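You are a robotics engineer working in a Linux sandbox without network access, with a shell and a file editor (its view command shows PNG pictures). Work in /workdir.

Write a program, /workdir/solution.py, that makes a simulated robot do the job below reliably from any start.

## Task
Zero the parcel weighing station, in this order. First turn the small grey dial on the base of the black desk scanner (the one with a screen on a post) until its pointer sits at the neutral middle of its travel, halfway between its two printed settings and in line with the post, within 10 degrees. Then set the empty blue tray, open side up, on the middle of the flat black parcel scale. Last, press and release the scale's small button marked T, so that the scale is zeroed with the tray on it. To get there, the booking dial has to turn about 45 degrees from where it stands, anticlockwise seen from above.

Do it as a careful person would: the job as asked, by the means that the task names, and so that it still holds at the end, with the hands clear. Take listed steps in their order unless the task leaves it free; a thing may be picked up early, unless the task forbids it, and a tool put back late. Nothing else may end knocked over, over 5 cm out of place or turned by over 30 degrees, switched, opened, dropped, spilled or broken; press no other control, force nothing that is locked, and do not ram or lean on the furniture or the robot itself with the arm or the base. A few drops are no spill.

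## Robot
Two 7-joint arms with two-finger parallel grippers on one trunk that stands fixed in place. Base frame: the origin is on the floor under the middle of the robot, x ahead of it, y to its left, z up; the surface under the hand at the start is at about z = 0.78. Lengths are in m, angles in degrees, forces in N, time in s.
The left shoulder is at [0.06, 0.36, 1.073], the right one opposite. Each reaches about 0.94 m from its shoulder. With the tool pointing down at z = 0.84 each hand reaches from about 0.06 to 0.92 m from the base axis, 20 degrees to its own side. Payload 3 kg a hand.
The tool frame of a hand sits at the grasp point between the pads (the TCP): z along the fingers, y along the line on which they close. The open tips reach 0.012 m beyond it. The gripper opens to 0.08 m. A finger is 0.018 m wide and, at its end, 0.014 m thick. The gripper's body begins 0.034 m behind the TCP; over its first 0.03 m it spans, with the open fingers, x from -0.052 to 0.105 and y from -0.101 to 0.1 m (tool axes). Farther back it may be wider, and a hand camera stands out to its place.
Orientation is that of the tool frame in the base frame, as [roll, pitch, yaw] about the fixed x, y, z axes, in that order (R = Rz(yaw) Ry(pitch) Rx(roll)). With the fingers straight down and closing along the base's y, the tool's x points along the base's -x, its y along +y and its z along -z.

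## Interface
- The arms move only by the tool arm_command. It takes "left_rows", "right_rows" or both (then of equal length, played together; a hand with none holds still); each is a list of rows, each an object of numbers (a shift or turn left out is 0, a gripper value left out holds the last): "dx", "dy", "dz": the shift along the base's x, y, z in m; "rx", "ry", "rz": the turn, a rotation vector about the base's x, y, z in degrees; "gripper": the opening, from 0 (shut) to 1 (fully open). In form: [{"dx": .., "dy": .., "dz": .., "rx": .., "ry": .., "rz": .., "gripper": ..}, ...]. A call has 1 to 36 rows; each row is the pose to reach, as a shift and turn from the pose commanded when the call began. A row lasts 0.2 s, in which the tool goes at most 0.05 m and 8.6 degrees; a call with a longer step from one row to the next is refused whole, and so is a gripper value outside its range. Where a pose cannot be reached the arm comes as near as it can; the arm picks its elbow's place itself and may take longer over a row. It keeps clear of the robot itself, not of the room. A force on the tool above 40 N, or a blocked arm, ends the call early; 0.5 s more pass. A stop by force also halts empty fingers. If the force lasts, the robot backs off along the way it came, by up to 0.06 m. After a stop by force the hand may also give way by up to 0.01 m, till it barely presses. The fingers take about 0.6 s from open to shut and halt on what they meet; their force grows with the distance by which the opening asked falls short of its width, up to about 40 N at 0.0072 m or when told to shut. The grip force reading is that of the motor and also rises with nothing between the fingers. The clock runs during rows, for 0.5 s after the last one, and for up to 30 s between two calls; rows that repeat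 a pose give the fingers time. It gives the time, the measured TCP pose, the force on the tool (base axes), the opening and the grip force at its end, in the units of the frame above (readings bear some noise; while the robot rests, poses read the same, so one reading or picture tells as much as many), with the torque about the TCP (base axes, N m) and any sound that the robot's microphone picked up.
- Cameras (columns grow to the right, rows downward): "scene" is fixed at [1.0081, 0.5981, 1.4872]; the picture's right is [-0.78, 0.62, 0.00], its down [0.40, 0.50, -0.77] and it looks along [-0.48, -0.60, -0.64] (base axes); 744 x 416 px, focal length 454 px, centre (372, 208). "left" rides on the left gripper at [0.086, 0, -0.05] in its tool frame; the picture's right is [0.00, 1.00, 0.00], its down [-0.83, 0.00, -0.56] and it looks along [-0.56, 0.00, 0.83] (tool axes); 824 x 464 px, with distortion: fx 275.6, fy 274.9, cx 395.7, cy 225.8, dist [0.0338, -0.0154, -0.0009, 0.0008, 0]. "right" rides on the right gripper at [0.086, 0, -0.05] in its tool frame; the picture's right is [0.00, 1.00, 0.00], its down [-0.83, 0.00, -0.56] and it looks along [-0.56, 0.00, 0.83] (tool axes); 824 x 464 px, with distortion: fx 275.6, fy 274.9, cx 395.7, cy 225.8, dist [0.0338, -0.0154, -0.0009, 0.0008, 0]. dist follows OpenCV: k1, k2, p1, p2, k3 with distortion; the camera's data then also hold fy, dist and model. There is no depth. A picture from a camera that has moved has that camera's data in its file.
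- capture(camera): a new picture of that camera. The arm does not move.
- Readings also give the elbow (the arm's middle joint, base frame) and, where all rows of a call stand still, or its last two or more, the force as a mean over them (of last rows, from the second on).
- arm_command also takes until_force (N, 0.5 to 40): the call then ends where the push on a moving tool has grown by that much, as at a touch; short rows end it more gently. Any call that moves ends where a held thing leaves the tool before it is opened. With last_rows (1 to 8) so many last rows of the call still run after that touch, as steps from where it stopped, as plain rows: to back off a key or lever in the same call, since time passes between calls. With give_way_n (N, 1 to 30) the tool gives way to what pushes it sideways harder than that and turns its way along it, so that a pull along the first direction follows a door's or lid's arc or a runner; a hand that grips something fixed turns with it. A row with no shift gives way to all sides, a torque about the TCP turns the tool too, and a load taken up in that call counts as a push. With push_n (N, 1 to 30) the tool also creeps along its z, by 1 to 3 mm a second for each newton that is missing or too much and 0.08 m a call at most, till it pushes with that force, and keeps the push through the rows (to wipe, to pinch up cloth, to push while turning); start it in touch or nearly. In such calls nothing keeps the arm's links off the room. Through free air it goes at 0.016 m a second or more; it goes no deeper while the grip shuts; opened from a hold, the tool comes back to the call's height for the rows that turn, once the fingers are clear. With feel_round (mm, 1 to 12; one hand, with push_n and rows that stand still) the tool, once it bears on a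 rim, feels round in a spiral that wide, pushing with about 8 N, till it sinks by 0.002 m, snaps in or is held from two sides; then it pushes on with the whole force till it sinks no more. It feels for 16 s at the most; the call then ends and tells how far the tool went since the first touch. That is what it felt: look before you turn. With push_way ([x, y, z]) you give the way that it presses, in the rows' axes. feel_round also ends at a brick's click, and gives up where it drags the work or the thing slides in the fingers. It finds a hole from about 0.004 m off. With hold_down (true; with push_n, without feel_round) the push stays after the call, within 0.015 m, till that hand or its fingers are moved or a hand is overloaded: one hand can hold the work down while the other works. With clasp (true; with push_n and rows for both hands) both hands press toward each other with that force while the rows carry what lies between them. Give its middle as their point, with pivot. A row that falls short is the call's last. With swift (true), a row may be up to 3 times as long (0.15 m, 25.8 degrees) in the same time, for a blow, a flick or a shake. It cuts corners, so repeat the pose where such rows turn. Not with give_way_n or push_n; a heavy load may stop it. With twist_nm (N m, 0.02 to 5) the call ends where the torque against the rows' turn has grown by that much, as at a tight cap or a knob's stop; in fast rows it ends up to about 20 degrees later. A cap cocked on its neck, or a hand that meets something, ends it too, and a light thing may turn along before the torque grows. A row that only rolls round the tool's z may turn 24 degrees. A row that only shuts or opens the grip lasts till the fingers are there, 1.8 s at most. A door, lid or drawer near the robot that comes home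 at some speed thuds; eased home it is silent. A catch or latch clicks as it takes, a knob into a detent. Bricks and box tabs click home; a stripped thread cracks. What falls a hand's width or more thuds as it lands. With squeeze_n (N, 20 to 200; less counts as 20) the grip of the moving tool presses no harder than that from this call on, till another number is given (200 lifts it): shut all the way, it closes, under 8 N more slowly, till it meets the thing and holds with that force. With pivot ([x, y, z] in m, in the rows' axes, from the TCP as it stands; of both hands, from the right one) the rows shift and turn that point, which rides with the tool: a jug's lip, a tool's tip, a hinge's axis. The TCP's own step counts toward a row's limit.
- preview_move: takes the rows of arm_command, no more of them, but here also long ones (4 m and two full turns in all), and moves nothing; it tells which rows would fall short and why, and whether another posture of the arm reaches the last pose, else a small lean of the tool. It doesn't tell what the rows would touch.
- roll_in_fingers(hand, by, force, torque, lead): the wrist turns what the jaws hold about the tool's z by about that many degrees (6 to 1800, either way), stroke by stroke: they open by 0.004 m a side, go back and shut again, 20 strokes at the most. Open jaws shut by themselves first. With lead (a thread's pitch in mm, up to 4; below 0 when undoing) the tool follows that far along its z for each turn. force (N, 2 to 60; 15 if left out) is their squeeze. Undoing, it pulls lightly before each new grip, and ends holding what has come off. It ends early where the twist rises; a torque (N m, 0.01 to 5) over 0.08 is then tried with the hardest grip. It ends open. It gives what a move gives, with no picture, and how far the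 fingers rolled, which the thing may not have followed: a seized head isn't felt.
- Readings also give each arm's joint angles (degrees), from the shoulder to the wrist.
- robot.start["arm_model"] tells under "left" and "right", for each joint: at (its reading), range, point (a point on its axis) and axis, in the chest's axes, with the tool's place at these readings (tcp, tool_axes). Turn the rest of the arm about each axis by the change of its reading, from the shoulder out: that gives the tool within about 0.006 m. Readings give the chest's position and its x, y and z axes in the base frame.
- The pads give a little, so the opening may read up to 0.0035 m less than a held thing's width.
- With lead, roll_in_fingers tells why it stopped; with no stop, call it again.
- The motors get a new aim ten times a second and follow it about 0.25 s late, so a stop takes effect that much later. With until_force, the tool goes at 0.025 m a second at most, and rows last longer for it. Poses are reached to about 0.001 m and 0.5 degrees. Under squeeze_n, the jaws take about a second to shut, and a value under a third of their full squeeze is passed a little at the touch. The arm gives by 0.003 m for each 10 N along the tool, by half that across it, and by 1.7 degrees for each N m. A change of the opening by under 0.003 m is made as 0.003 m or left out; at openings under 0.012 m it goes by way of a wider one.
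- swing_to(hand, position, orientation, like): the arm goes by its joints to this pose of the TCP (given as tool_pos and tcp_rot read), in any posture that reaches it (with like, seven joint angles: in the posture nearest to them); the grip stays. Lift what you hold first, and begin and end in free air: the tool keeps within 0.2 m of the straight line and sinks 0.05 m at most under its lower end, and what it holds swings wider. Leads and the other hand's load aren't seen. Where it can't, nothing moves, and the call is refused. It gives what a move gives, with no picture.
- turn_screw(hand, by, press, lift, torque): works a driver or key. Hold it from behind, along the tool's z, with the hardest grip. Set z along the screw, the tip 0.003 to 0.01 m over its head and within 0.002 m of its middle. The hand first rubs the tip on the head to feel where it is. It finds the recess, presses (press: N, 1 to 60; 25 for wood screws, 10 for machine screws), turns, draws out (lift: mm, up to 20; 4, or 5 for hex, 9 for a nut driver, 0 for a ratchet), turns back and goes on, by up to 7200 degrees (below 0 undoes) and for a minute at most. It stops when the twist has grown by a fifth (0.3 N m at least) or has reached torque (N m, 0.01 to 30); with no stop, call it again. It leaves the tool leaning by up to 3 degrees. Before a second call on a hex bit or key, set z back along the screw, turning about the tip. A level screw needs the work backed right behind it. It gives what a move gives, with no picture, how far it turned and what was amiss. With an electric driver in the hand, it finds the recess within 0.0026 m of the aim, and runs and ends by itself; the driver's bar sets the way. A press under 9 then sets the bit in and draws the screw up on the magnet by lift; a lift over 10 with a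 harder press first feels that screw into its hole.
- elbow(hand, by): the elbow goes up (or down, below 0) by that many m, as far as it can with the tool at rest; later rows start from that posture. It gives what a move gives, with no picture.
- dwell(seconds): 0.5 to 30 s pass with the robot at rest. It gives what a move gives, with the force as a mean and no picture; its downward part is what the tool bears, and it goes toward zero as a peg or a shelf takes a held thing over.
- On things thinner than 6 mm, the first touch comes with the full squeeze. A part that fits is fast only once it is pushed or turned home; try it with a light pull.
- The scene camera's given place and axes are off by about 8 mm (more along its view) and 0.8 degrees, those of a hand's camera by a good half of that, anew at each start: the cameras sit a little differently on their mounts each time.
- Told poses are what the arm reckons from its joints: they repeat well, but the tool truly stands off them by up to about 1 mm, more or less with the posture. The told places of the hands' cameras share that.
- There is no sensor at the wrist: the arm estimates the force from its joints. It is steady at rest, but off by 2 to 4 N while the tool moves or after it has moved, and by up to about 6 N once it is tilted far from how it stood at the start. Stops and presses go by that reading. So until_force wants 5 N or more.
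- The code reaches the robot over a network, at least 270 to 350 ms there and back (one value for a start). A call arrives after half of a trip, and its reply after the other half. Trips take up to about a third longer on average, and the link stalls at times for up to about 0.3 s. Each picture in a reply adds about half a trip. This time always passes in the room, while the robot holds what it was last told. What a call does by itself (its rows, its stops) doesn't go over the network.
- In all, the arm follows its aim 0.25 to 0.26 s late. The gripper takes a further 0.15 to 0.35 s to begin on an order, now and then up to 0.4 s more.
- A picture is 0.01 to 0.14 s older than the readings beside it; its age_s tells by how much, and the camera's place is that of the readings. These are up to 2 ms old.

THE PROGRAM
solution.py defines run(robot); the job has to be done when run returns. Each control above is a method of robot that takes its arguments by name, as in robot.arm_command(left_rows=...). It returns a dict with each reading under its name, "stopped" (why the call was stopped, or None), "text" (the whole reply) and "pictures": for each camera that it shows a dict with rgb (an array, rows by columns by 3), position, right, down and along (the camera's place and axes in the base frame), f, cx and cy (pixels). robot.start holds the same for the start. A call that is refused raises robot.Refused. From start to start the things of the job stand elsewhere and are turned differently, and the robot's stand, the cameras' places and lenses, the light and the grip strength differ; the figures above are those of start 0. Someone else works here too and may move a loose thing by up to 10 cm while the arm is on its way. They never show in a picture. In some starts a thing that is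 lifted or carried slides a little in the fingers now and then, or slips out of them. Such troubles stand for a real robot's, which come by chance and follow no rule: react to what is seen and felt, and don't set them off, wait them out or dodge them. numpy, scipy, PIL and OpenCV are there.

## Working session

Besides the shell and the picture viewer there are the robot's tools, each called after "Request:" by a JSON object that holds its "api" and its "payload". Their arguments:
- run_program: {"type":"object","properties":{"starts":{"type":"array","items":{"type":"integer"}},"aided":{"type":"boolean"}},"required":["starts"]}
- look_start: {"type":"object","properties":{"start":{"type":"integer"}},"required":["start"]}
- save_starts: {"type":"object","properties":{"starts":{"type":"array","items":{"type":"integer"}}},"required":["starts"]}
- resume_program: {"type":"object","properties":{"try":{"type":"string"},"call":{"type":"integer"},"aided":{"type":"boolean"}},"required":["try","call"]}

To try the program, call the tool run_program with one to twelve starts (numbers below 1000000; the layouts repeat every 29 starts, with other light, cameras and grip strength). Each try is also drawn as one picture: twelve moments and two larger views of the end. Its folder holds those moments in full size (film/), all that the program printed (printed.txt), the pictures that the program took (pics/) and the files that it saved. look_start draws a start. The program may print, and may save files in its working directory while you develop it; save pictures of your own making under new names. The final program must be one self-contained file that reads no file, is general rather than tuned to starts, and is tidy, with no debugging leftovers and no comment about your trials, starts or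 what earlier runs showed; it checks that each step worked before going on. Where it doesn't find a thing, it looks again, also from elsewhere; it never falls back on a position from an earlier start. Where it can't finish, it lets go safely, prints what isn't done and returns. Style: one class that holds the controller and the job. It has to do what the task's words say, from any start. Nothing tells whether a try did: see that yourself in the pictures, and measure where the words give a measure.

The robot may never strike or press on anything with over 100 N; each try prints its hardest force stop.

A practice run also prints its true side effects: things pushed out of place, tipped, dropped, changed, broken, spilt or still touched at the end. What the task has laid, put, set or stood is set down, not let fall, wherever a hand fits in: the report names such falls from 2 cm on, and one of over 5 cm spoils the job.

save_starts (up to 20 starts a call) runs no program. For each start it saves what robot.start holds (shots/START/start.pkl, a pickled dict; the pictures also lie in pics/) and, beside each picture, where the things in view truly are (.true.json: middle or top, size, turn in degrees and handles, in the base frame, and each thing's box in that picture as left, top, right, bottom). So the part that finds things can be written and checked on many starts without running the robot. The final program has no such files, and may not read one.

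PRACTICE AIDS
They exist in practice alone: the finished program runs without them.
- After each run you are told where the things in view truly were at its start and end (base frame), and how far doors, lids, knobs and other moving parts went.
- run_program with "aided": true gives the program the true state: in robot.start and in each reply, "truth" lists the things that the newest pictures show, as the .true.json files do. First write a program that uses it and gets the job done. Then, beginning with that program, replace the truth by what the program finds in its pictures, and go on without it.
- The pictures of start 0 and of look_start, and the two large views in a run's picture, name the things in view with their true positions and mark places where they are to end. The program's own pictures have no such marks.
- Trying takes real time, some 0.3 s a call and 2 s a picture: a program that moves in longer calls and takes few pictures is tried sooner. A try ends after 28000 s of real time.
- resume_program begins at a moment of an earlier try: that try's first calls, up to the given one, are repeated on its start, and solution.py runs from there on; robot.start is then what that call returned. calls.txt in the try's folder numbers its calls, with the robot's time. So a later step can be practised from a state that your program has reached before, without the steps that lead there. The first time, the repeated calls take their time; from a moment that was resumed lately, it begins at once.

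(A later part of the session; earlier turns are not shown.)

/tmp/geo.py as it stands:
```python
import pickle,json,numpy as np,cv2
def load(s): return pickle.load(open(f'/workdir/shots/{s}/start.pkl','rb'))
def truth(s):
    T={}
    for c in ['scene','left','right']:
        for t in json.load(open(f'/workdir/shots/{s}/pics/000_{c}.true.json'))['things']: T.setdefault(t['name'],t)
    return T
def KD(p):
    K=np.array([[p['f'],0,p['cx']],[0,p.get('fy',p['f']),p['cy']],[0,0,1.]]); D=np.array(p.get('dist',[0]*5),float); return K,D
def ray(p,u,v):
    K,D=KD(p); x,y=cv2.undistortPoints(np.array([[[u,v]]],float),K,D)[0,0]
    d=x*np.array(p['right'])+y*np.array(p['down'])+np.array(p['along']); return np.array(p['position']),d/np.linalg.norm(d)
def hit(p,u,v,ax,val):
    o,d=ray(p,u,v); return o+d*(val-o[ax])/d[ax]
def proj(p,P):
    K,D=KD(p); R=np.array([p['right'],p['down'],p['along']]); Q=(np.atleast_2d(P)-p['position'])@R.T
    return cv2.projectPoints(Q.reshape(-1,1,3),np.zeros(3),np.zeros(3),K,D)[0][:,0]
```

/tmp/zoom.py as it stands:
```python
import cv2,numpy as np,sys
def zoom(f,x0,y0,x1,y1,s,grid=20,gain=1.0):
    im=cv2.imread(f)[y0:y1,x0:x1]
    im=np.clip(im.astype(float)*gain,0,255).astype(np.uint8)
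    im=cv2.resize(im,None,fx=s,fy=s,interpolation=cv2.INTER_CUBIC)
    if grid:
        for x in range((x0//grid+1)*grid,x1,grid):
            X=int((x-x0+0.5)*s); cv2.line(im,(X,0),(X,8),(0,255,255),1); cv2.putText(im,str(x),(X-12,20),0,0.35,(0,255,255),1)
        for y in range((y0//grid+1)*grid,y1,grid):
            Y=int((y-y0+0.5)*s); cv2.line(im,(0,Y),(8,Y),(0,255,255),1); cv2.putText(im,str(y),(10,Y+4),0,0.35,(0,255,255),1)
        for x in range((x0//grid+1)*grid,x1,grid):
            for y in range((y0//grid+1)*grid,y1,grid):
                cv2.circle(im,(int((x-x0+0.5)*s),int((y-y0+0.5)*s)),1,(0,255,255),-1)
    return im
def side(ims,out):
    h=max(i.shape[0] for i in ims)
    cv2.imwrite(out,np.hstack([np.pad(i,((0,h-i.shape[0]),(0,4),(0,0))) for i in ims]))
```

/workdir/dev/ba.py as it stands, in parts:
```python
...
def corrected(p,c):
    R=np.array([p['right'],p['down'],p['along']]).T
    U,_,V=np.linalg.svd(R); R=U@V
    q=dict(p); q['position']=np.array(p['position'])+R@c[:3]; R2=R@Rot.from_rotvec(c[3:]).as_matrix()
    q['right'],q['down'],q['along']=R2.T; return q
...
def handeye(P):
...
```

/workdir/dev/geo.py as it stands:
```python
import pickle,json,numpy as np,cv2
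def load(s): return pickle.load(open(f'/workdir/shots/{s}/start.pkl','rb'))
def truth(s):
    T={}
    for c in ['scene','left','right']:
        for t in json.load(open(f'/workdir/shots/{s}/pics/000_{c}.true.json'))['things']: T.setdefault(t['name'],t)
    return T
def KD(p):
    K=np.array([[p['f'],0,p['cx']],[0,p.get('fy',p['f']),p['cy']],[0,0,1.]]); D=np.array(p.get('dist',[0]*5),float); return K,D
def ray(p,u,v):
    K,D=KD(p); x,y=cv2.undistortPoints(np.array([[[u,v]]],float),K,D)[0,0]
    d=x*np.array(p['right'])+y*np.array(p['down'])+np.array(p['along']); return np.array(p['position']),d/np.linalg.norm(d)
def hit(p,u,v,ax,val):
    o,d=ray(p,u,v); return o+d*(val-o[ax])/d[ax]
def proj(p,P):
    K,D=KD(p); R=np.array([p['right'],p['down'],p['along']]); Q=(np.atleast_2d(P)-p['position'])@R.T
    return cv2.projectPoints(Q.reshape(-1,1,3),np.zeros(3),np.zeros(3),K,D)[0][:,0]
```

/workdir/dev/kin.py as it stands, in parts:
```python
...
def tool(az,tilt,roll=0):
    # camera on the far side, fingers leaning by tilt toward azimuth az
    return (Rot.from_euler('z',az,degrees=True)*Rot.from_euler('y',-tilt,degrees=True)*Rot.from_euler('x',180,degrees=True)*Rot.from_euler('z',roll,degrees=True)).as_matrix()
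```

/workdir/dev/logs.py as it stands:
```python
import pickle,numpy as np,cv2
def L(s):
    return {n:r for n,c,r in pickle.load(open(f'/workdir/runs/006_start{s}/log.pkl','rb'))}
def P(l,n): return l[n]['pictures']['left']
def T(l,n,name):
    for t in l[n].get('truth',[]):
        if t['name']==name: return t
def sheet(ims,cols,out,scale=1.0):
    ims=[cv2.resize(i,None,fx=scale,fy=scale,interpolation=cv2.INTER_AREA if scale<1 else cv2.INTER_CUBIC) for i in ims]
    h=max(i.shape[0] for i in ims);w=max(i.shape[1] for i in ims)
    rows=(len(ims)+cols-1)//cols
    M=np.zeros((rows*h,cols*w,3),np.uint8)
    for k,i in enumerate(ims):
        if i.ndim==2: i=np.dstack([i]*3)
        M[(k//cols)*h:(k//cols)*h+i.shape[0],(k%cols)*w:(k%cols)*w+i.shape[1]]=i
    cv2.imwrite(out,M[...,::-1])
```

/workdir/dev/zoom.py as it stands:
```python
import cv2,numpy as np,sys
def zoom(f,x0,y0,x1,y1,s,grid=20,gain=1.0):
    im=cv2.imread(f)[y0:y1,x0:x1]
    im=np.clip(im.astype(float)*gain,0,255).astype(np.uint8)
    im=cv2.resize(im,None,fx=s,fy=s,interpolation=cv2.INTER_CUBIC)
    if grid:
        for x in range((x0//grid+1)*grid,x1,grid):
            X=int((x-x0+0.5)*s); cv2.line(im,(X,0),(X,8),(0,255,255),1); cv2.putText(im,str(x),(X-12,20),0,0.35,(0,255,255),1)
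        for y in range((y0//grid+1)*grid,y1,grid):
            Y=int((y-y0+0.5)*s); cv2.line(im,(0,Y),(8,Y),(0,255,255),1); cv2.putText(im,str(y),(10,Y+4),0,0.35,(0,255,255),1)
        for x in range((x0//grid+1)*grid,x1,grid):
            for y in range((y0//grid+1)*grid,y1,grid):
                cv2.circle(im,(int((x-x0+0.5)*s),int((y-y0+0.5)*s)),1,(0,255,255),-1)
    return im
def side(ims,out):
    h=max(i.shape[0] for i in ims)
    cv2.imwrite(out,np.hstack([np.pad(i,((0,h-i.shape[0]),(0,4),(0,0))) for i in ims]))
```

View /workdir/v/a.png

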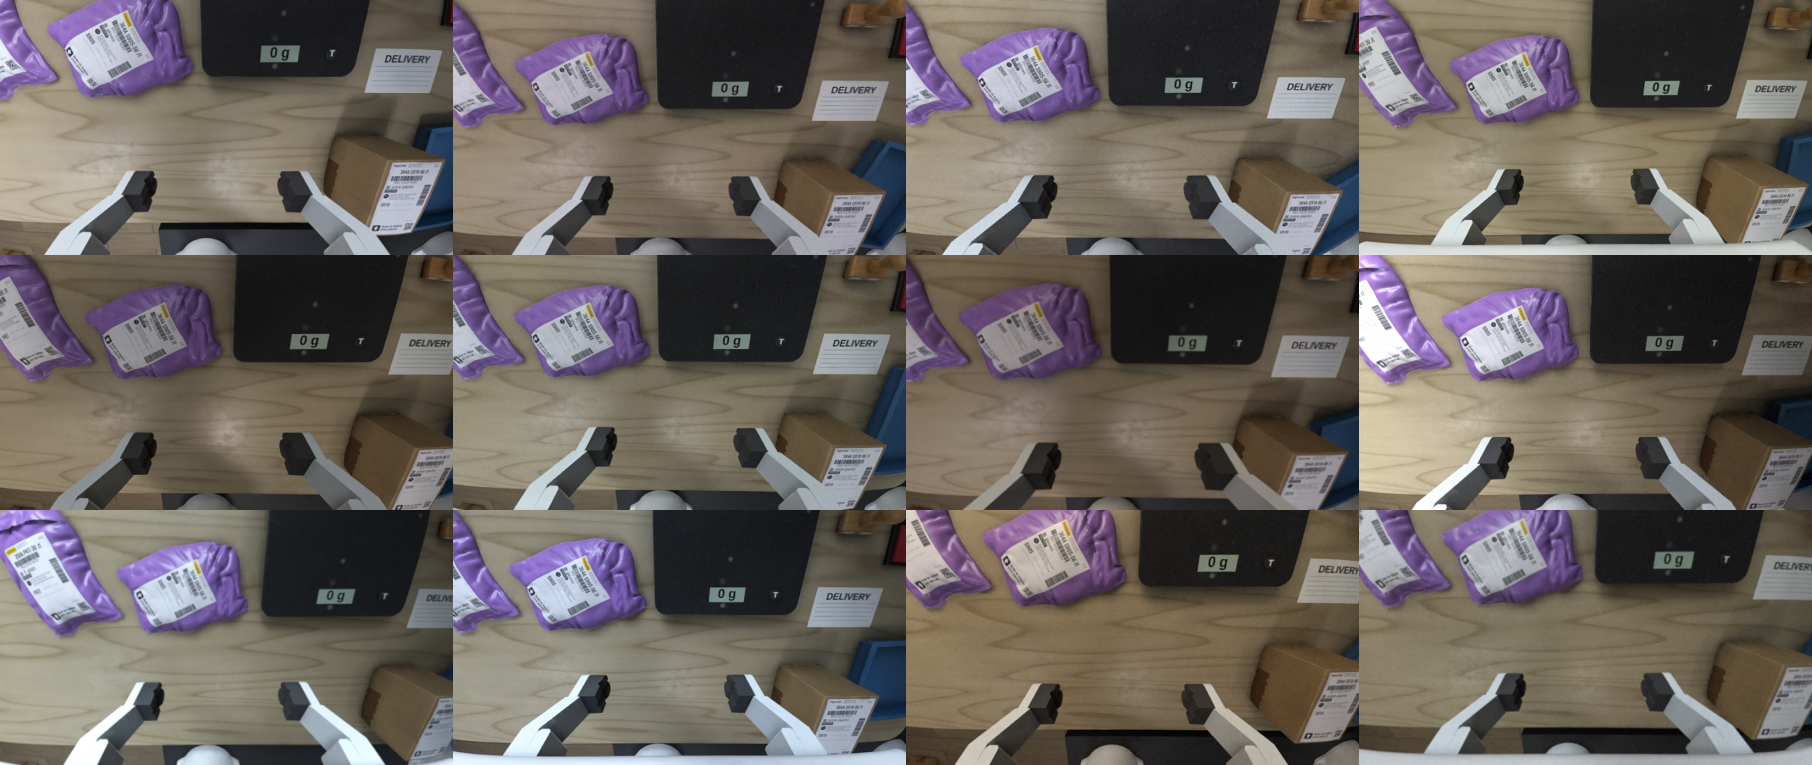

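View /workdir/v/b.png

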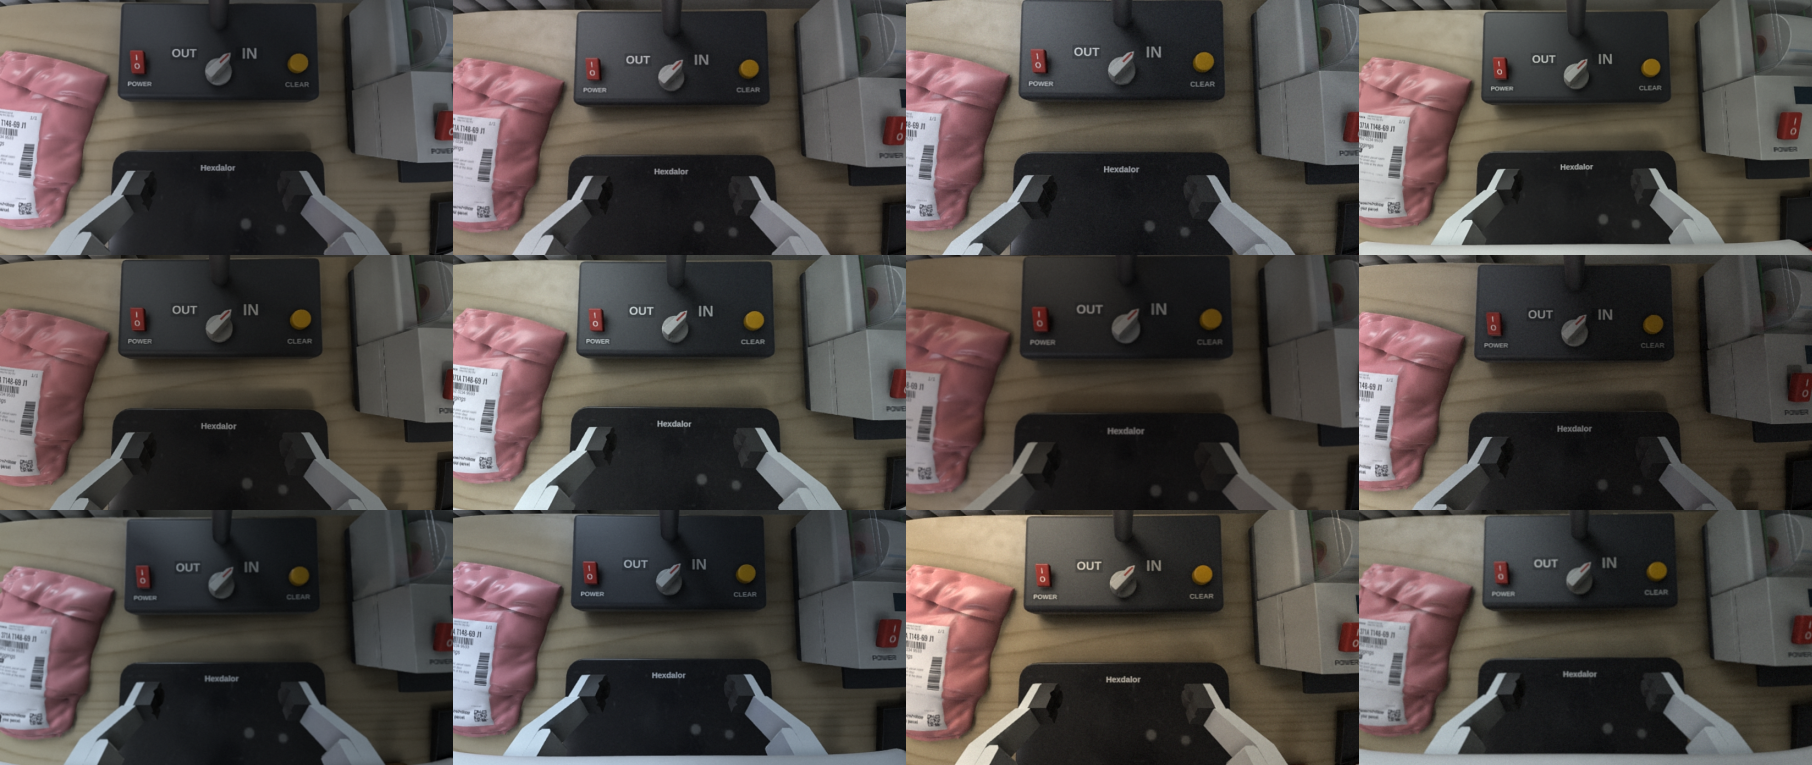

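View /workdir/v/c.png

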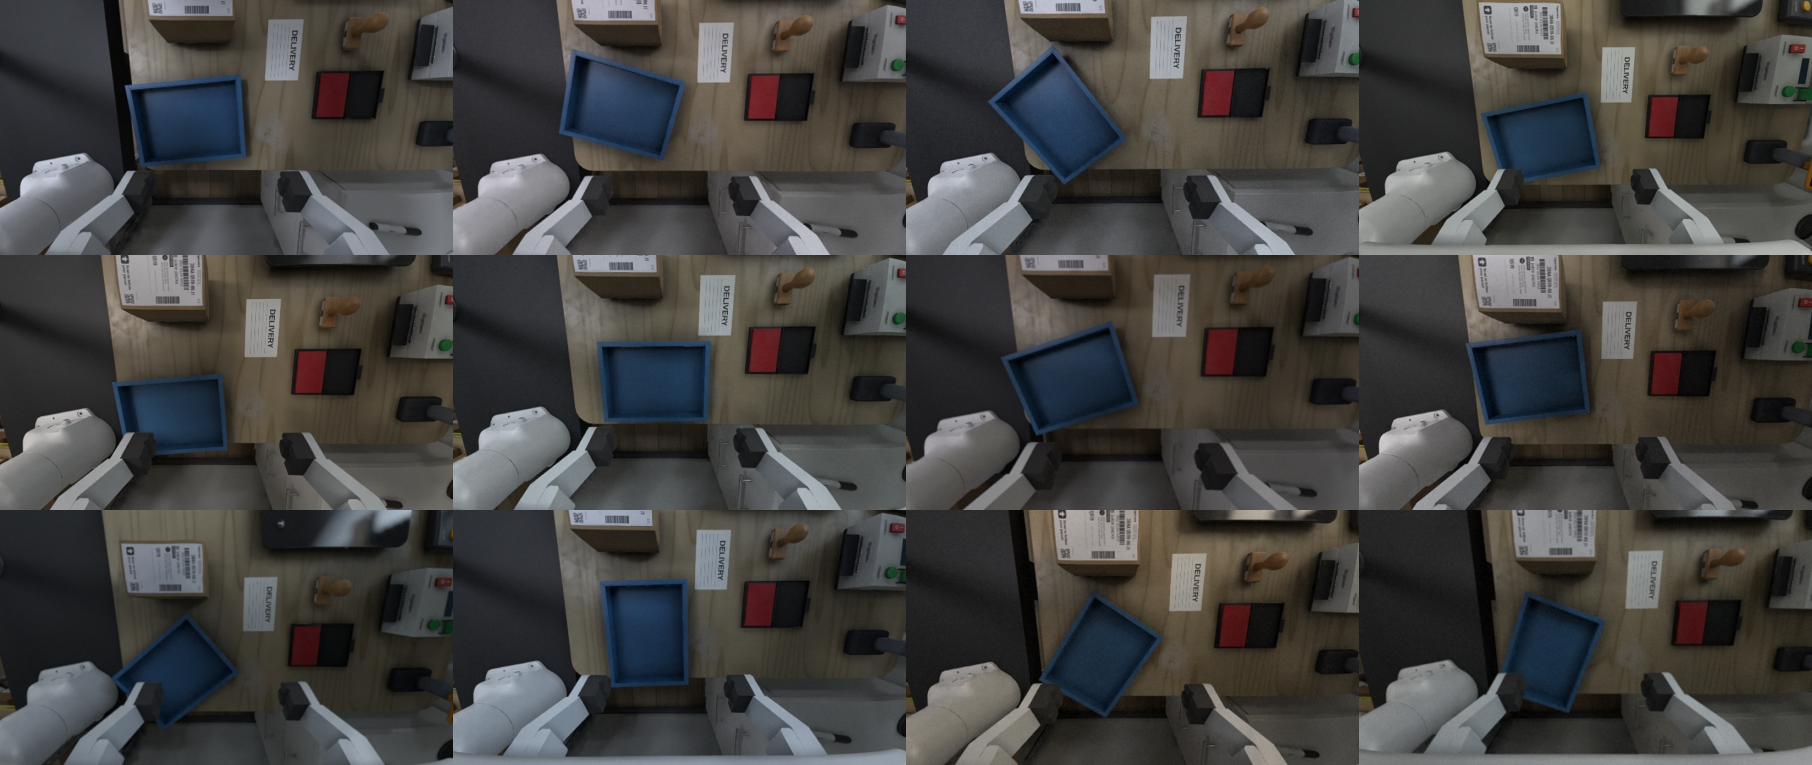

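```bash
cd /workdir/dev && python -c "
from logs import *
from zoom import *
ims=[]
for s in (2,5,8,9):
    l=L(s); cv2.imwrite('../v/t.png',P(l,'pads')['rgb'][...,::-1])
    a=zoom('../v/t.png',190,290,320,440,5,gain=2.0); b=zoom('../v/t.png',480,290,610,440,5,gain=2.0)
    ims.append(np.hstack([a,b])[...,::-1])
sheet(ims,2,'../v/a.png',0.75)
"
```

```text
(no output)
```

View /workdir/v/a.png

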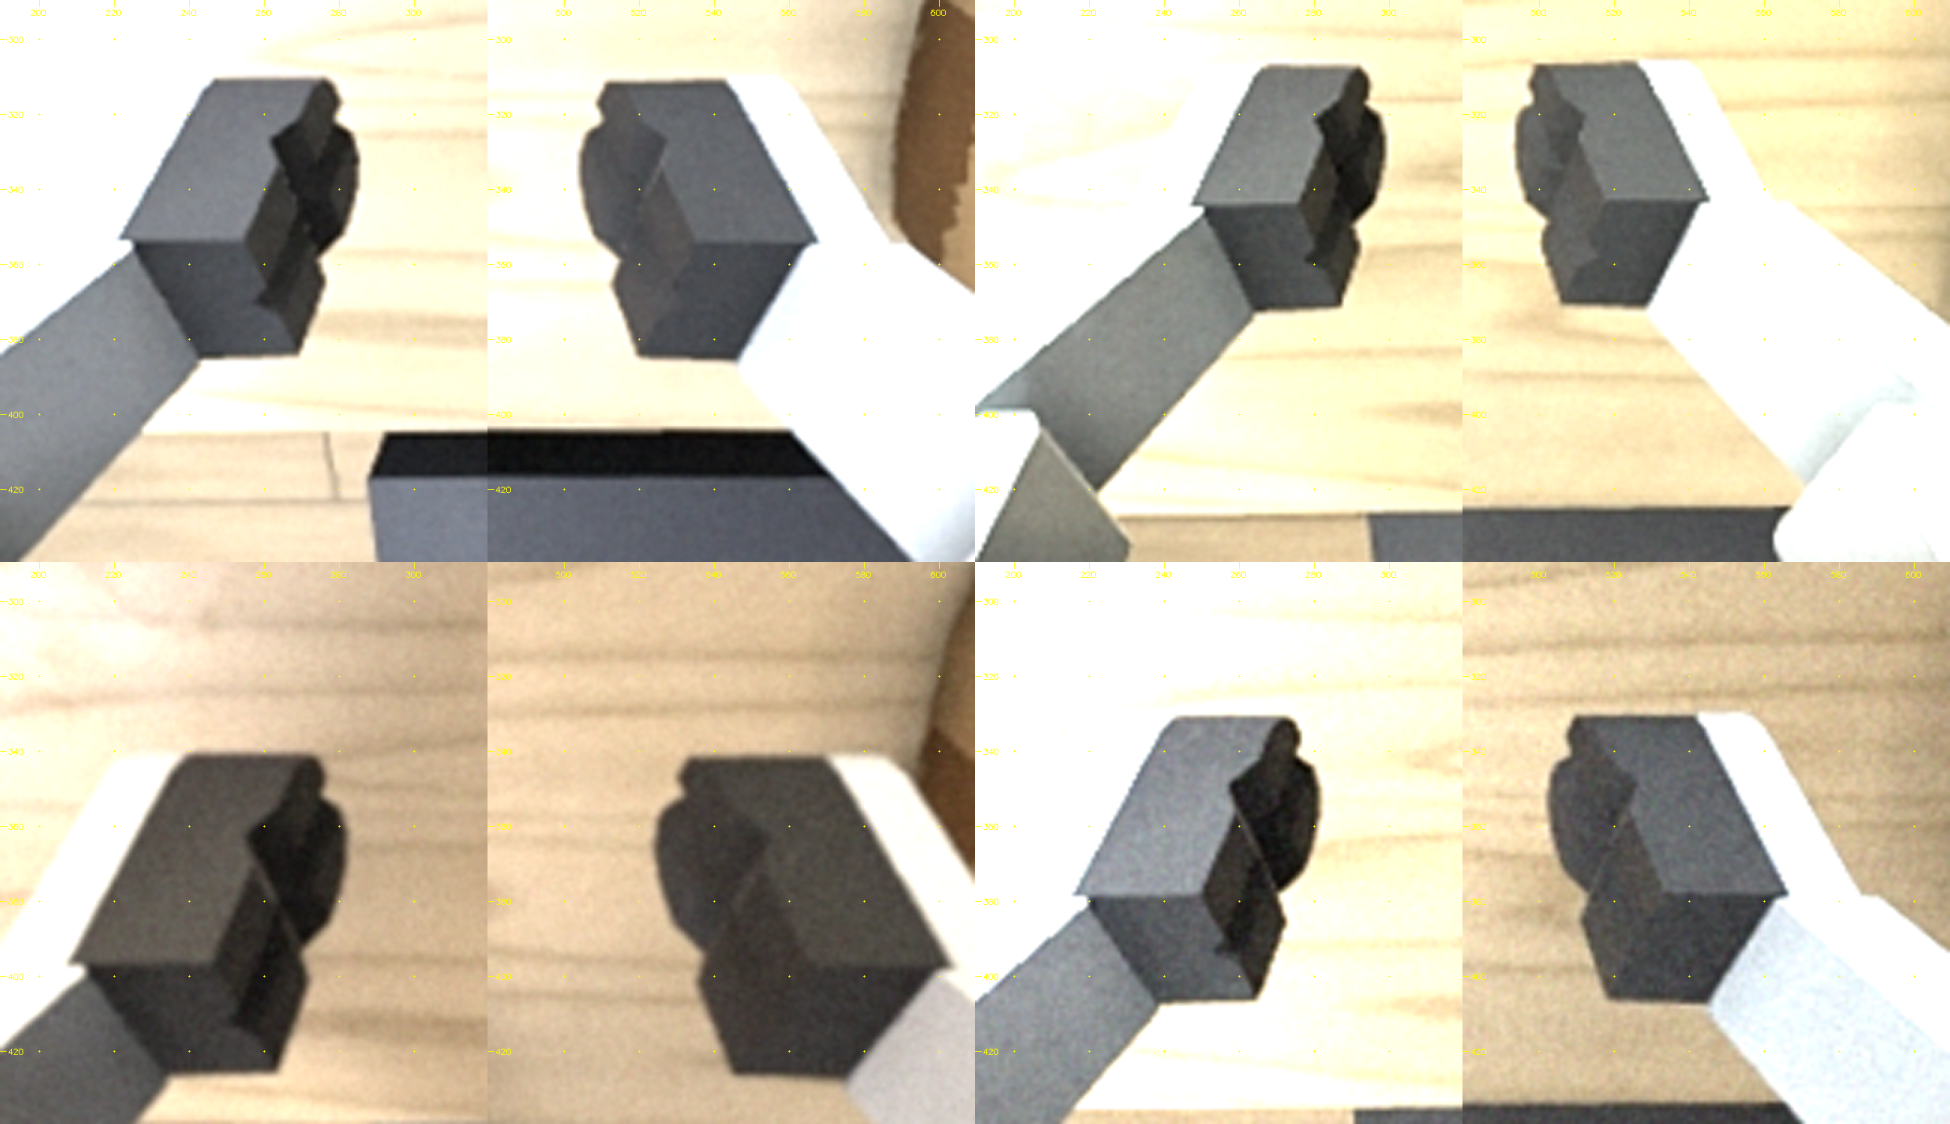

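```bash
cd /workdir/dev && time python -c "
from logs import *
from ba import *
np.set_printoptions(precision=2,suppress=True)
C={}
for s in range(2,14):
    l=L(s)
    C[s]=handeye([P(l,n) for n in ('survey','pads','scale','far','near','done','s1','s2','s3','above')])
pickle.dump(C,open('cal_sift.pkl','wb'))
"
```

```text
n 1371 med 0.32990962217180353 before 0.5730479763597967 t mm [ 0.16  2.1  -0.19] rot deg [ 0.03  0.2  -0.06]
n 1507 med 0.7486362531893549 before 2.264568321185203 t mm [ 1.57 -1.72 -4.65] rot deg [ 0.18 -0.43  0.  ]
n 1523 med 0.8650121177956238 before 2.7230784967524575 t mm [2.27 0.48 7.04] rot deg [-0.17 -0.08  0.18]
n 1714 med 0.848406125533027 before 1.3496615332972395 t mm [ -0.04  -0.42 -12.01] rot deg [-0.12  0.19  0.13]
n 1495 med 0.3944812349524911 before 0.8658541199916794 t mm [ 0.14 -1.06  3.95] rot deg [ 0.18 -0.21 -0.07]
n 1466 med 0.5211068730674593 before 1.4587525605148381 t mm [-2.55 -0.42 -1.09] rot deg [-0.28 -0.26 -0.17]
n 1139 med 0.3197851294286858 before 0.9341006747537125 t mm [-2.28 -3.94 11.39] rot deg [ 0.31 -0.05  0.07]
n 1492 med 0.5523748231450436 before 1.4239154500881668 t mm [ 0.49 -3.52  1.47] rot deg [0.11 0.28 0.12]
n 1422 med 0.3932809459874368 before 0.7516777032863919 t mm [-2.46 -0.96 -4.9 ] rot deg [-0.41  0.07  0.26]
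n 1387 med 0.528838357189455 before 3.1575799125511548 t mm [ 1.37  4.11 -4.17] rot deg [-0.05  0.5   0.06]
n 1597 med 0.6891551146390555 before 1.1878149322035445 t mm [ 0.46 -0.13  0.47] rot deg [-0.34  0.14  0.  ]
n 1422 med 0.4608308529247458 before 1.2342005633906346 t mm [-3.06  7.03 -1.95] rot deg [ 0.1  -0.33  0.24]
real	0m18.754s
user	0m26.238s
sys	0m1.405s
```

```bash
cd /workdir/dev && cat > padmodel.py <<'E'
from logs import *
from ba import *
from kin import tool
import matplotlib; matplotlib.use('Agg'); import matplotlib.pyplot as plt
C=pickle.load(open('cal_sift.pkl','rb'))
l=L(2); p=P(l,'pads')
# nominal camera in the tool frame
a=np.radians(34)
for n,pos,R in (('pads',[0.50,0.33,1.0],tool(0,18)),('s1',[0.52,-0.17,1.07],tool(90,24))):
  for s in (2,3,4):
    p=P(L(s),n); print(R.T@(p['position']-pos),R.T@p['along'],R.T@p['down'])
st=load(1); p=st['pictures']['left']; R=Rot.from_euler('xyz',st['left_tcp_rot'],degrees=True).as_matrix()
print(R.T@(p['position']-st['left_tool_pos']),R.T@p['along'],R.T@p['down'],R.T@p['right'])
E
python padmodel.py
```

```text
Traceback (most recent call last):
  File "/workdir/dev/padmodel.py", line 4, in <module>
    import matplotlib; matplotlib.use('Agg'); import matplotlib.pyplot as plt
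    ^^^^^^^^^^^^^^^^^
ModuleNotFoundError: No module named 'matplotlib'
```

```bash
cd /workdir/dev && sed -i '/matplotlib/d' padmodel.py && python padmodel.py; python -c "
from geo import *
from scipy.spatial.transform import Rotation as Rot
np.set_printoptions(precision=4,suppress=True)
for s in range(0,40,4):
  st=load(s); p=st['pictures']['left']; R=Rot.from_euler('xyz',st['left_tcp_rot'],degrees=True).as_matrix()
  print(R.T@(p['position']-st['left_tool_pos']),R.T@p['along'],p['f'],p['cx'],p['cy'],p['rgb'].shape,st['left_tool_pos'],st['left_tcp_rot'],st['right_tool_pos'],st['chest position'],st['pictures']['scene']['position'],st['pictures']['scene']['f'])
print(st.keys())
"
```

```text
[ 0.08569159 -0.0002     -0.05112193] [-0.55942363  0.0041      0.82889773] [-0.82889773 -0.0012     -0.55942363]
[ 0.08667595 -0.0014     -0.0505918 ] [-5.63556075e-01 -3.00000000e-04  8.26082974e-01] [-0.82608297  0.0033     -0.56355608]
[ 0.08562498 -0.0012     -0.05156415] [-0.56209379  0.001       0.82708383] [-0.82698873  0.0063     -0.56206289]
[ 0.08582994 -0.0009     -0.05067051] [-0.56311401 -0.0024      0.82640759] [-0.82640759 -0.0039     -0.56311401]
[ 8.75656792e-02  1.00000000e-04 -4.98977136e-02] [-5.63438756e-01 -1.00000000e-04  8.26153538e-01] [-8.26153538e-01 -4.00000000e-04 -5.63438756e-01]
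[ 0.08721091 -0.0009     -0.05082191] [-0.56635145 -0.0024      0.82409048] [-0.82409048  0.0011     -0.56635145]
[ 0.085   0.0003 -0.0511] [-5.623e-01  5.000e-04  8.270e-01] [-8.270e-01  4.000e-04 -5.623e-01] [ 6.e-04  1.e+00 -2.e-04]
[ 0.0851 -0.0004 -0.051 ] [-0.5623 -0.0017  0.827 ] 275.6 395.7 225.8 (464, 824, 3) [0.505, 0.3551, 1.128] [-180.0, 0.1, -179.8] [0.5576, -0.1495, 1.1495] [-0.0001, -0.0001, 1.0729] [1.0081 0.5981 1.4872] 454.4
[ 0.0877  0.0003 -0.0511] [-0.563   0.0007  0.8264] 275.6 395.7 225.8 (464, 824, 3) [0.4509, 0.2846, 1.128] [-179.9, -0.1, -179.9] [0.4064, -0.0555, 1.0935] [0.0, -0.0001, 1.073] [ 1.0349 -0.1616  1.7677] 557.7
[ 0.085  -0.0002 -0.051 ] [-0.5633  0.0012  0.8263] 275.6 395.7 225.8 (464, 824, 3) [0.4623, 0.3287, 1.0938] [-180.0, 0.0, -180.0] [0.4814, -0.0588, 1.1796] [-0.0001, -0.0, 1.073] [ 0.9787 -0.544   1.5865] 538.4
[ 0.0854 -0.     -0.051 ] [-0.5621  0.0007  0.827 ] 275.6 395.7 225.8 (464, 824, 3) [0.4937, 0.3249, 1.1199] [180.0, -0.1, 180.0] [0.665, -0.1448, 1.0827] [0.0001, 0.0001, 1.0729] [ 0.9874 -0.5048  1.6912] 508.5
[ 0.087   0.0007 -0.0514] [-0.5631  0.0008  0.8264] 275.6 395.7 225.8 (464, 824, 3) [0.4533, 0.3289, 1.1723] [-179.9, 0.0, 180.0] [0.5392, -0.1224, 1.1607] [0.0001, -0.0001, 1.0729] [0.8094 0.6646 1.6167] 490.5
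[ 0.0866 -0.001  -0.0511] [-0.5619 -0.0017  0.8272] 275.6 395.7 225.8 (464, 824, 3) [0.5368, 0.3733, 1.149] [-179.9, 0.0, 180.0] [0.5874, -0.1231, 1.1137] [-0.0002, -0.0, 1.073] [0.9297 0.4207 1.7123] 396.5
[ 0.0868 -0.0002 -0.0509] [-0.5619 -0.0016  0.8272] 275.6 395.7 225.8 (464, 824, 3) [0.6014, 0.3486, 1.1656] [-180.0, 0.0, -179.9] [0.539, -0.1388, 1.129] [0.0001, -0.0001, 1.0731] [0.2303 0.7613 1.4843] 571.5
[ 0.0855  0.0014 -0.0514] [-0.5618  0.0002  0.8273] 275.6 395.7 225.8 (464, 824, 3) [0.4925, 0.2331, 1.1691] [180.0, 0.0, 180.0] [0.5677, -0.104, 1.1223] [0.0002, -0.0, 1.0729] [0.9578 0.5678 1.5874] 449.4
[ 0.0866  0.0012 -0.0512] [-0.562  -0.0002  0.827 ] 275.6 395.7 225.8 (464, 824, 3) [0.536, 0.3458, 1.1798] [-180.0, -0.1, -179.9] [0.5241, -0.1189, 1.1618] [0.0, 0.0001, 1.073] [0.0729 0.7381 1.4734] 568.0
[ 0.0861 -0.0011 -0.0514] [-0.5606 -0.0006  0.828 ] 275.6 395.7 225.8 (464, 824, 3) [0.5114, 0.3534, 1.1709] [-179.9, -0.1, -180.0] [0.4075, -0.0496, 1.1022] [-0.0001, -0.0, 1.0729] [ 1.062  -0.459   1.5495] 543.5
dict_keys(['stopped', 'text', 't', 'left_tool_pos', 'left_tcp_rot', 'left_wrist_force', 'left_torque', 'left_gripper_width', 'left_grip_force', 'left_joint angles', 'left_elbow', 'right_tool_pos', 'right_tcp_rot', 'right_wrist_force', 'right_torque', 'right_gripper_width', 'right_grip_force', 'right_joint angles', 'right_elbow', 'chest position', 'chest axes', 'pictures', 'arm_model'])
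```

```bash
cd /workdir && head -c 1500 runs/006_start2/printed.txt; echo; head -30 runs/006_start2/calls.txt; ls runs/006_start2 runs/006_start2/pics | head -60; cat runs/006_start2/pics/$(ls runs/006_start2/pics | grep json | sed -n 5p)
```

```text
    weighing tray ([0.365, -0.17, 0.795], -175.0, 0, [0.78, 0.81], None)
t 4.0 right [0.3997, -0.6601, 1.1704] [179.9, 0.2, 129.9] F [0.7, -1.0, 0.3] T [0.12, 0.02, 0.22] w 0.08 0.0 q [-12.8, -21.7, -24.7, 124.6, -9.1, 75.3, 16.5] stop None pics []
t 5.6 left [0.5203, 0.2201, 1.0604] [179.9, 11.7, 179.9] F [-0.5, 0.4, -0.6] T [-0.17, 0.1, 0.11] w 0.08 0.0 q [5.4, -16.2, 12.2, 140.9, -0.2, 43.8, 17.5] stop None pics []
t 7.7 left [0.4793, 0.3306, 1.0191] [-179.9, 0.4, 179.9] F [-1.2, -0.5, 0.4] T [0.18, -0.1, 0.09] w 0.08 0.0 q [1.4, -18.5, 2.5, 146.8, 1.2, 51.2, 3.0] stop None pics []
t 10.9 left [0.4801, 0.3294, 1.0207] [-179.8, 0.3, -0.1] F [-0.9, -0.8, -0.8] T [0.16, 0.02, 0.02] w 0.08 0.0 q [26.7, -19.4, -22.1, 145.8, -9.3, 53.0, -168.6] stop None pics []
t 12.3 left [0.5004, 0.3302, 0.9998] [179.7, -18.1, 0.1] F [-0.5, 0.3, 0.0] T [-0.3, 0.13, 0.42] w 0.08 0.2 q [22.9, -20.1, -21.0, 156.4, -17.8, 25.2, -163.0] stop None pics []
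t 14.6 left [0.6352, 0.2091, 0.93] [-179.8, -21.5, 0.3] F [-1.1, 0.3, 0.2] T [-0.26, -0.11, 0.24] w 0.08 0.1 q [29.6, 13.8, -15.0, 131.8, -9.8, 14.4, -154.9] stop None pics []
t 16.5 left [0.7198, 0.2305, 0.92] [179.9, -25.2, -0.2] F [-1.5, 0.2, -1.2] T [-0.21, -0.07, 0.11] w 0.08 0.1 q [20.2, 25.0, -9.4, 117.7, -5.1, 13.0, -162.9] stop None pics []
t 18.2 left [0.8547, 0.2305, 0.9] [-179.9, -37.9, 0.1] F [-0.9, 0.0, -1.1] T [-0.1, 0.01, 0.49] w 0.08 0.1 q [17.6, 46.6, -10.3, 90.1, -4.8, 6.6, -162.3] stop None pics []
t 20.5 left [0.9296, 0.2298, 
1 4.0 s arm_command
2 5.6 s arm_command
3 5.9 s capture
4 7.7 s arm_command
5 10.9 s arm_command
6 12.3 s arm_command
7 12.6 s capture
8 14.6 s arm_command
9 14.9 s capture
10 16.5 s arm_command
11 18.2 s arm_command
12 18.5 s capture
13 20.5 s arm_command
14 20.8 s capture
15 23.0 s arm_command
16 24.2 s arm_command
17 26.9 s arm_command
18 28.4 s arm_command
19 28.8 s capture
20 31.2 s arm_command
21 32.9 s arm_command
22 34.5 s arm_command
23 34.8 s capture
24 37.1 s arm_command
25 39.6 s arm_command
26 42.6 s arm_command
27 42.9 s capture
28 44.6 s arm_command
29 45.0 s capture
30 46.7 s arm_command
runs/006_start2:
calls.txt
film
film.png
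log.pkl
pics
printed.txt
solution.py

runs/006_start2/pics:
000_left.json
000_left.png
000_right.json
000_right.png
000_scene.json
000_scene.png
004_left.json
004_left.png
009_left.json
009_left.png
011_left.json
011_left.png
015_left.json
015_left.png
017_left.json
017_left.png
024_left.json
024_left.png
029_left.json
029_left.png
034_left.json
034_left.png
037_left.json
037_left.png
039_left.json
039_left.png
043_left.json
043_left.png
045_left.json
045_left.png
051_left.json
051_left.png
058_left.json
058_left.png
066_left.json
066_left.png
072_left.json
072_left.png
{"position": [0.5657, 0.3302, 1.0751], "right": [0.0, -1.0, 0.0042], "down": [-0.9612, 0.0012, 0.2759], "along": [-0.2759, -0.0041, -0.9612], "f": 275.6, "cx": 395.7, "cy": 225.8, "fy": 274.9, "dist": [0.0338, -0.0154, -0.0009, 0.0008, 0], "model": "radial", "age_s": 0.045}
```

```bash
cd /workdir/dev && cat >> logs.py <<'E'
import re
from scipy.spatial.transform import Rotation as Rot
def poses(s):
    """told left tool pose and opening before each capture"""
    out={}; pr={}
    for line in open(f'/workdir/runs/006_start{s}/printed.txt'):
        m=re.match(r't ([\d.]+) left \[(.*?)\] \[(.*?)\].* w ([\d.]+)',line)
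        if m: pr[float(m[1])]=(np.array(eval(m[2])),Rot.from_euler('xyz',eval(m[3]),degrees=True).as_matrix(),float(m[4]))
    ts=[float(x.split()[1]) for x in open(f'/workdir/runs/006_start{s}/calls.txt') if 'capture' in x]
    for n,t in zip(L(s),ts): out[n]=pr[max(k for k in pr if k<=t)]
    return out
E
python -c "
from logs import *
np.set_printoptions(precision=2,suppress=True,linewidth=150)
for s in (2,5,8):
  l=L(s);ps=poses(s)
  for n in l:
    p=P(l,n);t,R,w=ps[n]; print(s,n,1e3*R.T@(p['position']-t),np.degrees(R.T@p['along']),w)
"
```

```text
2 survey [ 87.06   0.22 -51.02] [-32.37  -0.12  47.27] 0.08
2 pads [ 85.46   0.38 -51.29] [-32.14  -0.04  47.44] 0.08
2 scale [ 84.86  -0.26 -51.16] [-32.1    0.01  47.47] 0.08
2 far [ 85.84  -0.33 -51.66] [-32.14   0.04  47.44] 0.08
2 near [ 85.01  -0.27 -50.69] [-32.15  -0.01  47.43] 0.04
2 pushed [ 85.68  -0.08 -51.94] [-32.16  -0.01  47.42] 0.04
2 done [ 85.63  -0.09 -51.26] [-32.23  -0.06  47.37] 0.0398
2 s1 [ 86.09  -0.6  -50.23] [-32.1   -0.12  47.46] 0.0798
2 s2 [ 86.04  -0.59 -50.9 ] [-32.22  -0.01  47.38] 0.0798
2 s3 [ 86.37  -0.4  -50.65] [-32.24  -0.04  47.37] 0.0798
2 above [ 87.17   0.23 -51.1 ] [-32.25  -0.07  47.35] 0.0478
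2 hover [ 87.74  -0.05 -51.29] [-32.28  -0.02  47.34] 0.0478
2 lift [ 86.97   0.01 -50.75] [-32.26  -0.04  47.36] 0.0029
2 over [ 86.02  -1.1  -51.1 ] [-32.16  -0.04  47.42] 0.0029
2 placed [ 85.81   0.2  -51.2 ] [-32.21  -0.14  47.38] 0.0
2 end [ 85.3   -0.61 -51.38] [-32.16  -0.04  47.43] 0.0
5 survey [ 84.54   0.44 -50.5 ] [-32.15  -0.21  47.43] 0.08
5 pads [ 87.08  -0.59 -50.76] [-32.18   0.11  47.41] 0.08
5 scale [ 87.57  -0.78 -49.84] [-32.22   0.17  47.38] 0.08
5 far [ 86.66   0.04 -49.59] [-32.1   -0.04  47.46] 0.08
5 near [ 87.08  -0.69 -49.69] [-32.15   0.1   47.43] 0.04
5 pushed [ 86.92  -0.21 -49.91] [-32.2    0.06  47.39] 0.04
5 done [ 87.11  -0.3  -49.95] [-32.24   0.11  47.36] 0.0398
5 s1 [ 87.38   0.72 -51.3 ] [-32.23   0.06  47.38] 0.0798
5 s2 [ 86.58   1.16 -50.88] [-32.37  -0.15  47.28] 0.0798
5 s3 [ 86.47   1.02 -50.28] [-32.31   0.    47.32] 0.0798
5 above [ 84.54   0.18 -50.85] [-32.27  -0.19  47.35] 0.0478
5 hover [ 84.87   0.59 -50.31] [-32.24  -0.03  47.36] 0.0478
5 lift [ 84.87   0.14 -50.7 ] [-32.2   -0.07  47.39] 0.0024
5 over [ 86.01   1.   -50.5 ] [-32.25  -0.    47.35] 0.0024
5 placed [ 87.49  -0.66 -49.96] [-32.23   0.1   47.38] 0.0
5 end [ 87.03  -0.7  -50.24] [-32.23   0.06  47.38] 0.0
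8 survey [ 85.15  -0.42 -51.02] [-32.35  -0.08  47.29] 0.0799
8 pads [ 87.61   0.39 -50.43] [-32.16  -0.02  47.42] 0.0799
8 scale [ 87.73   0.31 -50.72] [-32.23  -0.03  47.38] 0.0799
8 far [ 87.34  -0.19 -48.94] [-32.06  -0.03  47.49] 0.0799
8 near [ 87.89   0.07 -49.87] [-32.18  -0.09  47.4 ] 0.04
8 pushed [ 87.79   0.19 -49.97] [-32.18  -0.04  47.41] 0.04
8 done [ 87.82   0.37 -50.49] [-32.16  -0.03  47.41] 0.04
8 s1 [ 86.39   1.81 -50.76] [-32.06  -0.11  47.49] 0.0799
8 s2 [ 86.22   1.81 -50.94] [-32.21   0.01  47.38] 0.0799
8 s3 [ 86.12   1.39 -50.97] [-32.17  -0.02  47.41] 0.0799
8 above [ 84.6   -0.07 -51.35] [-32.29  -0.03  47.33] 0.0479
8 hover [ 84.98  -0.39 -50.85] [-32.29   0.09  47.33] 0.0479
8 lift [ 84.91  -0.48 -51.05] [-32.24   0.09  47.37] 0.0025
8 over [ 85.89   1.03 -51.25] [-32.16   0.05  47.42] 0.0025
8 placed [ 87.61  -0.01 -50.59] [-32.24   0.06  47.36] 0.0
8 end [ 88.04   0.16 -50.58] [-32.27  -0.09  47.35] 0.0
```

```bash
cd /workdir/dev && cat >> logs.py <<'E'
_a=np.radians(34.2)
MOUNT=np.array([[0,-np.cos(_a),-np.sin(_a)],[1,0,0],[0,-np.sin(_a),np.cos(_a)]]) # columns right, down, along
def PB(l,ps,n):
    p=dict(P(l,n)); t,R,w=ps[n]; p['position']=t+R@[0.086,0,-0.0508]; p['right'],p['down'],p['along']=(R@MOUNT).T; return p
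E
python -c "
from logs import *
from ba import *
np.set_printoptions(precision=2,suppress=True)
C={}
for s in range(2,14):
    l=L(s); ps=poses(s)
    C[s]=handeye([PB(l,ps,n) for n in ('survey','pads','scale','far','near','done','s1','s2','s3','above')])
pickle.dump(C,open('cal_siftb.pkl','wb'))
"
```

```text
n 1371 med 0.5860476235651687 before 0.839326907957725 t mm [0.45 3.07 1.28] rot deg [ 0.33  0.02 -0.  ]
n 1507 med 0.8653051295328007 before 2.2687582793123378 t mm [ 1.96 -2.67 -0.4 ] rot deg [ 0.44 -0.6   0.19]
n 1523 med 1.0983965845340689 before 2.561057916050163 t mm [4.47 0.71 8.17] rot deg [-0.08 -0.5  -0.03]
n 1714 med 1.1931652586934824 before 1.7605806737669156 t mm [-0.33 -1.55 -8.69] rot deg [0.08 0.14 0.35]
n 1495 med 0.41439509527028495 before 0.9310465534452649 t mm [ 0.93 -1.82  4.81] rot deg [ 0.12 -0.43 -0.04]
n 1466 med 0.8648938323152546 before 1.9302544284186691 t mm [-1.78 -1.47  0.43] rot deg [-0.29 -0.43 -0.17]
n 1139 med 0.6625020373578309 before 1.4673094465111902 t mm [-0.59 -3.55 12.74] rot deg [ 0.59 -0.5   0.05]
n 1492 med 0.9046222885243138 before 1.6108625424731677 t mm [ 1.68 -3.91  0.61] rot deg [ 0.05 -0.04  0.12]
n 1422 med 0.4153845368191879 before 1.1873612418978108 t mm [ 0.17 -0.64 -3.69] rot deg [-0.13 -0.55  0.45]
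n 1387 med 0.7446260429150287 before 2.709806709371475 t mm [ 2.77  4.05 -2.21] rot deg [0.23 0.18 0.07]
n 1597 med 0.8030275324514233 before 1.0851487958044943 t mm [ 0.92 -1.18  2.73] rot deg [-0.17 -0.04  0.12]
n 1422 med 0.6647914380194104 before 1.3833416133024523 t mm [-2.3   6.33 -3.37] rot deg [ 0.14 -0.49  0.2 ]
```

```bash
cd /workdir/dev && cat > padmodel.py <<'E'
from logs import *
from ba import *
np.set_printoptions(precision=2,suppress=True,linewidth=150)
C=pickle.load(open('cal_sift.pkl','rb'))
plot=np.full((800,1600,3),255,np.uint8)
for s in range(2,14):
    l=L(s); p=dict(P(l,'pads')); p['position']=np.array([0.086,0,-0.0508]); p['right'],p['down'],p['along']=MOUNT.T
    q=corrected(p,C[s]); g=cv2.GaussianBlur(p['rgb'][...,0].astype(np.float32),(0,0),0.7)
    col=tuple(int(c) for c in np.random.RandomState(s).randint(0,220,3))
    for k,sg in enumerate((-1,1)):
        u,v=proj(q,[0,sg*0.043,0.002])[0].round().astype(int)
        dark=np.median(g[v-4:v+4,u-4:u+4]); lite=np.median(g[v-20:v+20,u-sg*40-5:u-sg*40+5]); th=(dark+lite)/2
        pts=[]
        for vv in range(v-60,v+60):
            if vv>=464: break
            row=g[vv,u-sg*50:u+sg*14:sg]; i=np.argmax(row<th)
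            if row[i]<th and i>0:
                f=i-(th-row[i])/(row[i-1]-row[i]); pts.append(hit(q,u-sg*50+sg*f,vv,1,sg*0.04))
        for X in pts: cv2.circle(plot,(int(400+800*k+X[2]*20000),int(400-X[0]*20000)),1,col,-1)
for k in (0,1):
    for m in range(-15,16,5):
        cv2.line(plot,(400+800*k+m*20,0),(400+800*k+m*20,799),(200,200,200)); cv2.line(plot,(0,400+m*20),(1599,400+m*20),(200,200,200))
        cv2.putText(plot,'z%d'%m,(400+800*k+m*20,20),0,.5,(0,0,0)); cv2.putText(plot,'x%d'%m,(800*k,400-m*20),0,.5,(0,0,0))
cv2.imwrite('../v/a.png',plot)
E
python padmodel.py
```

```text
(no output)
```

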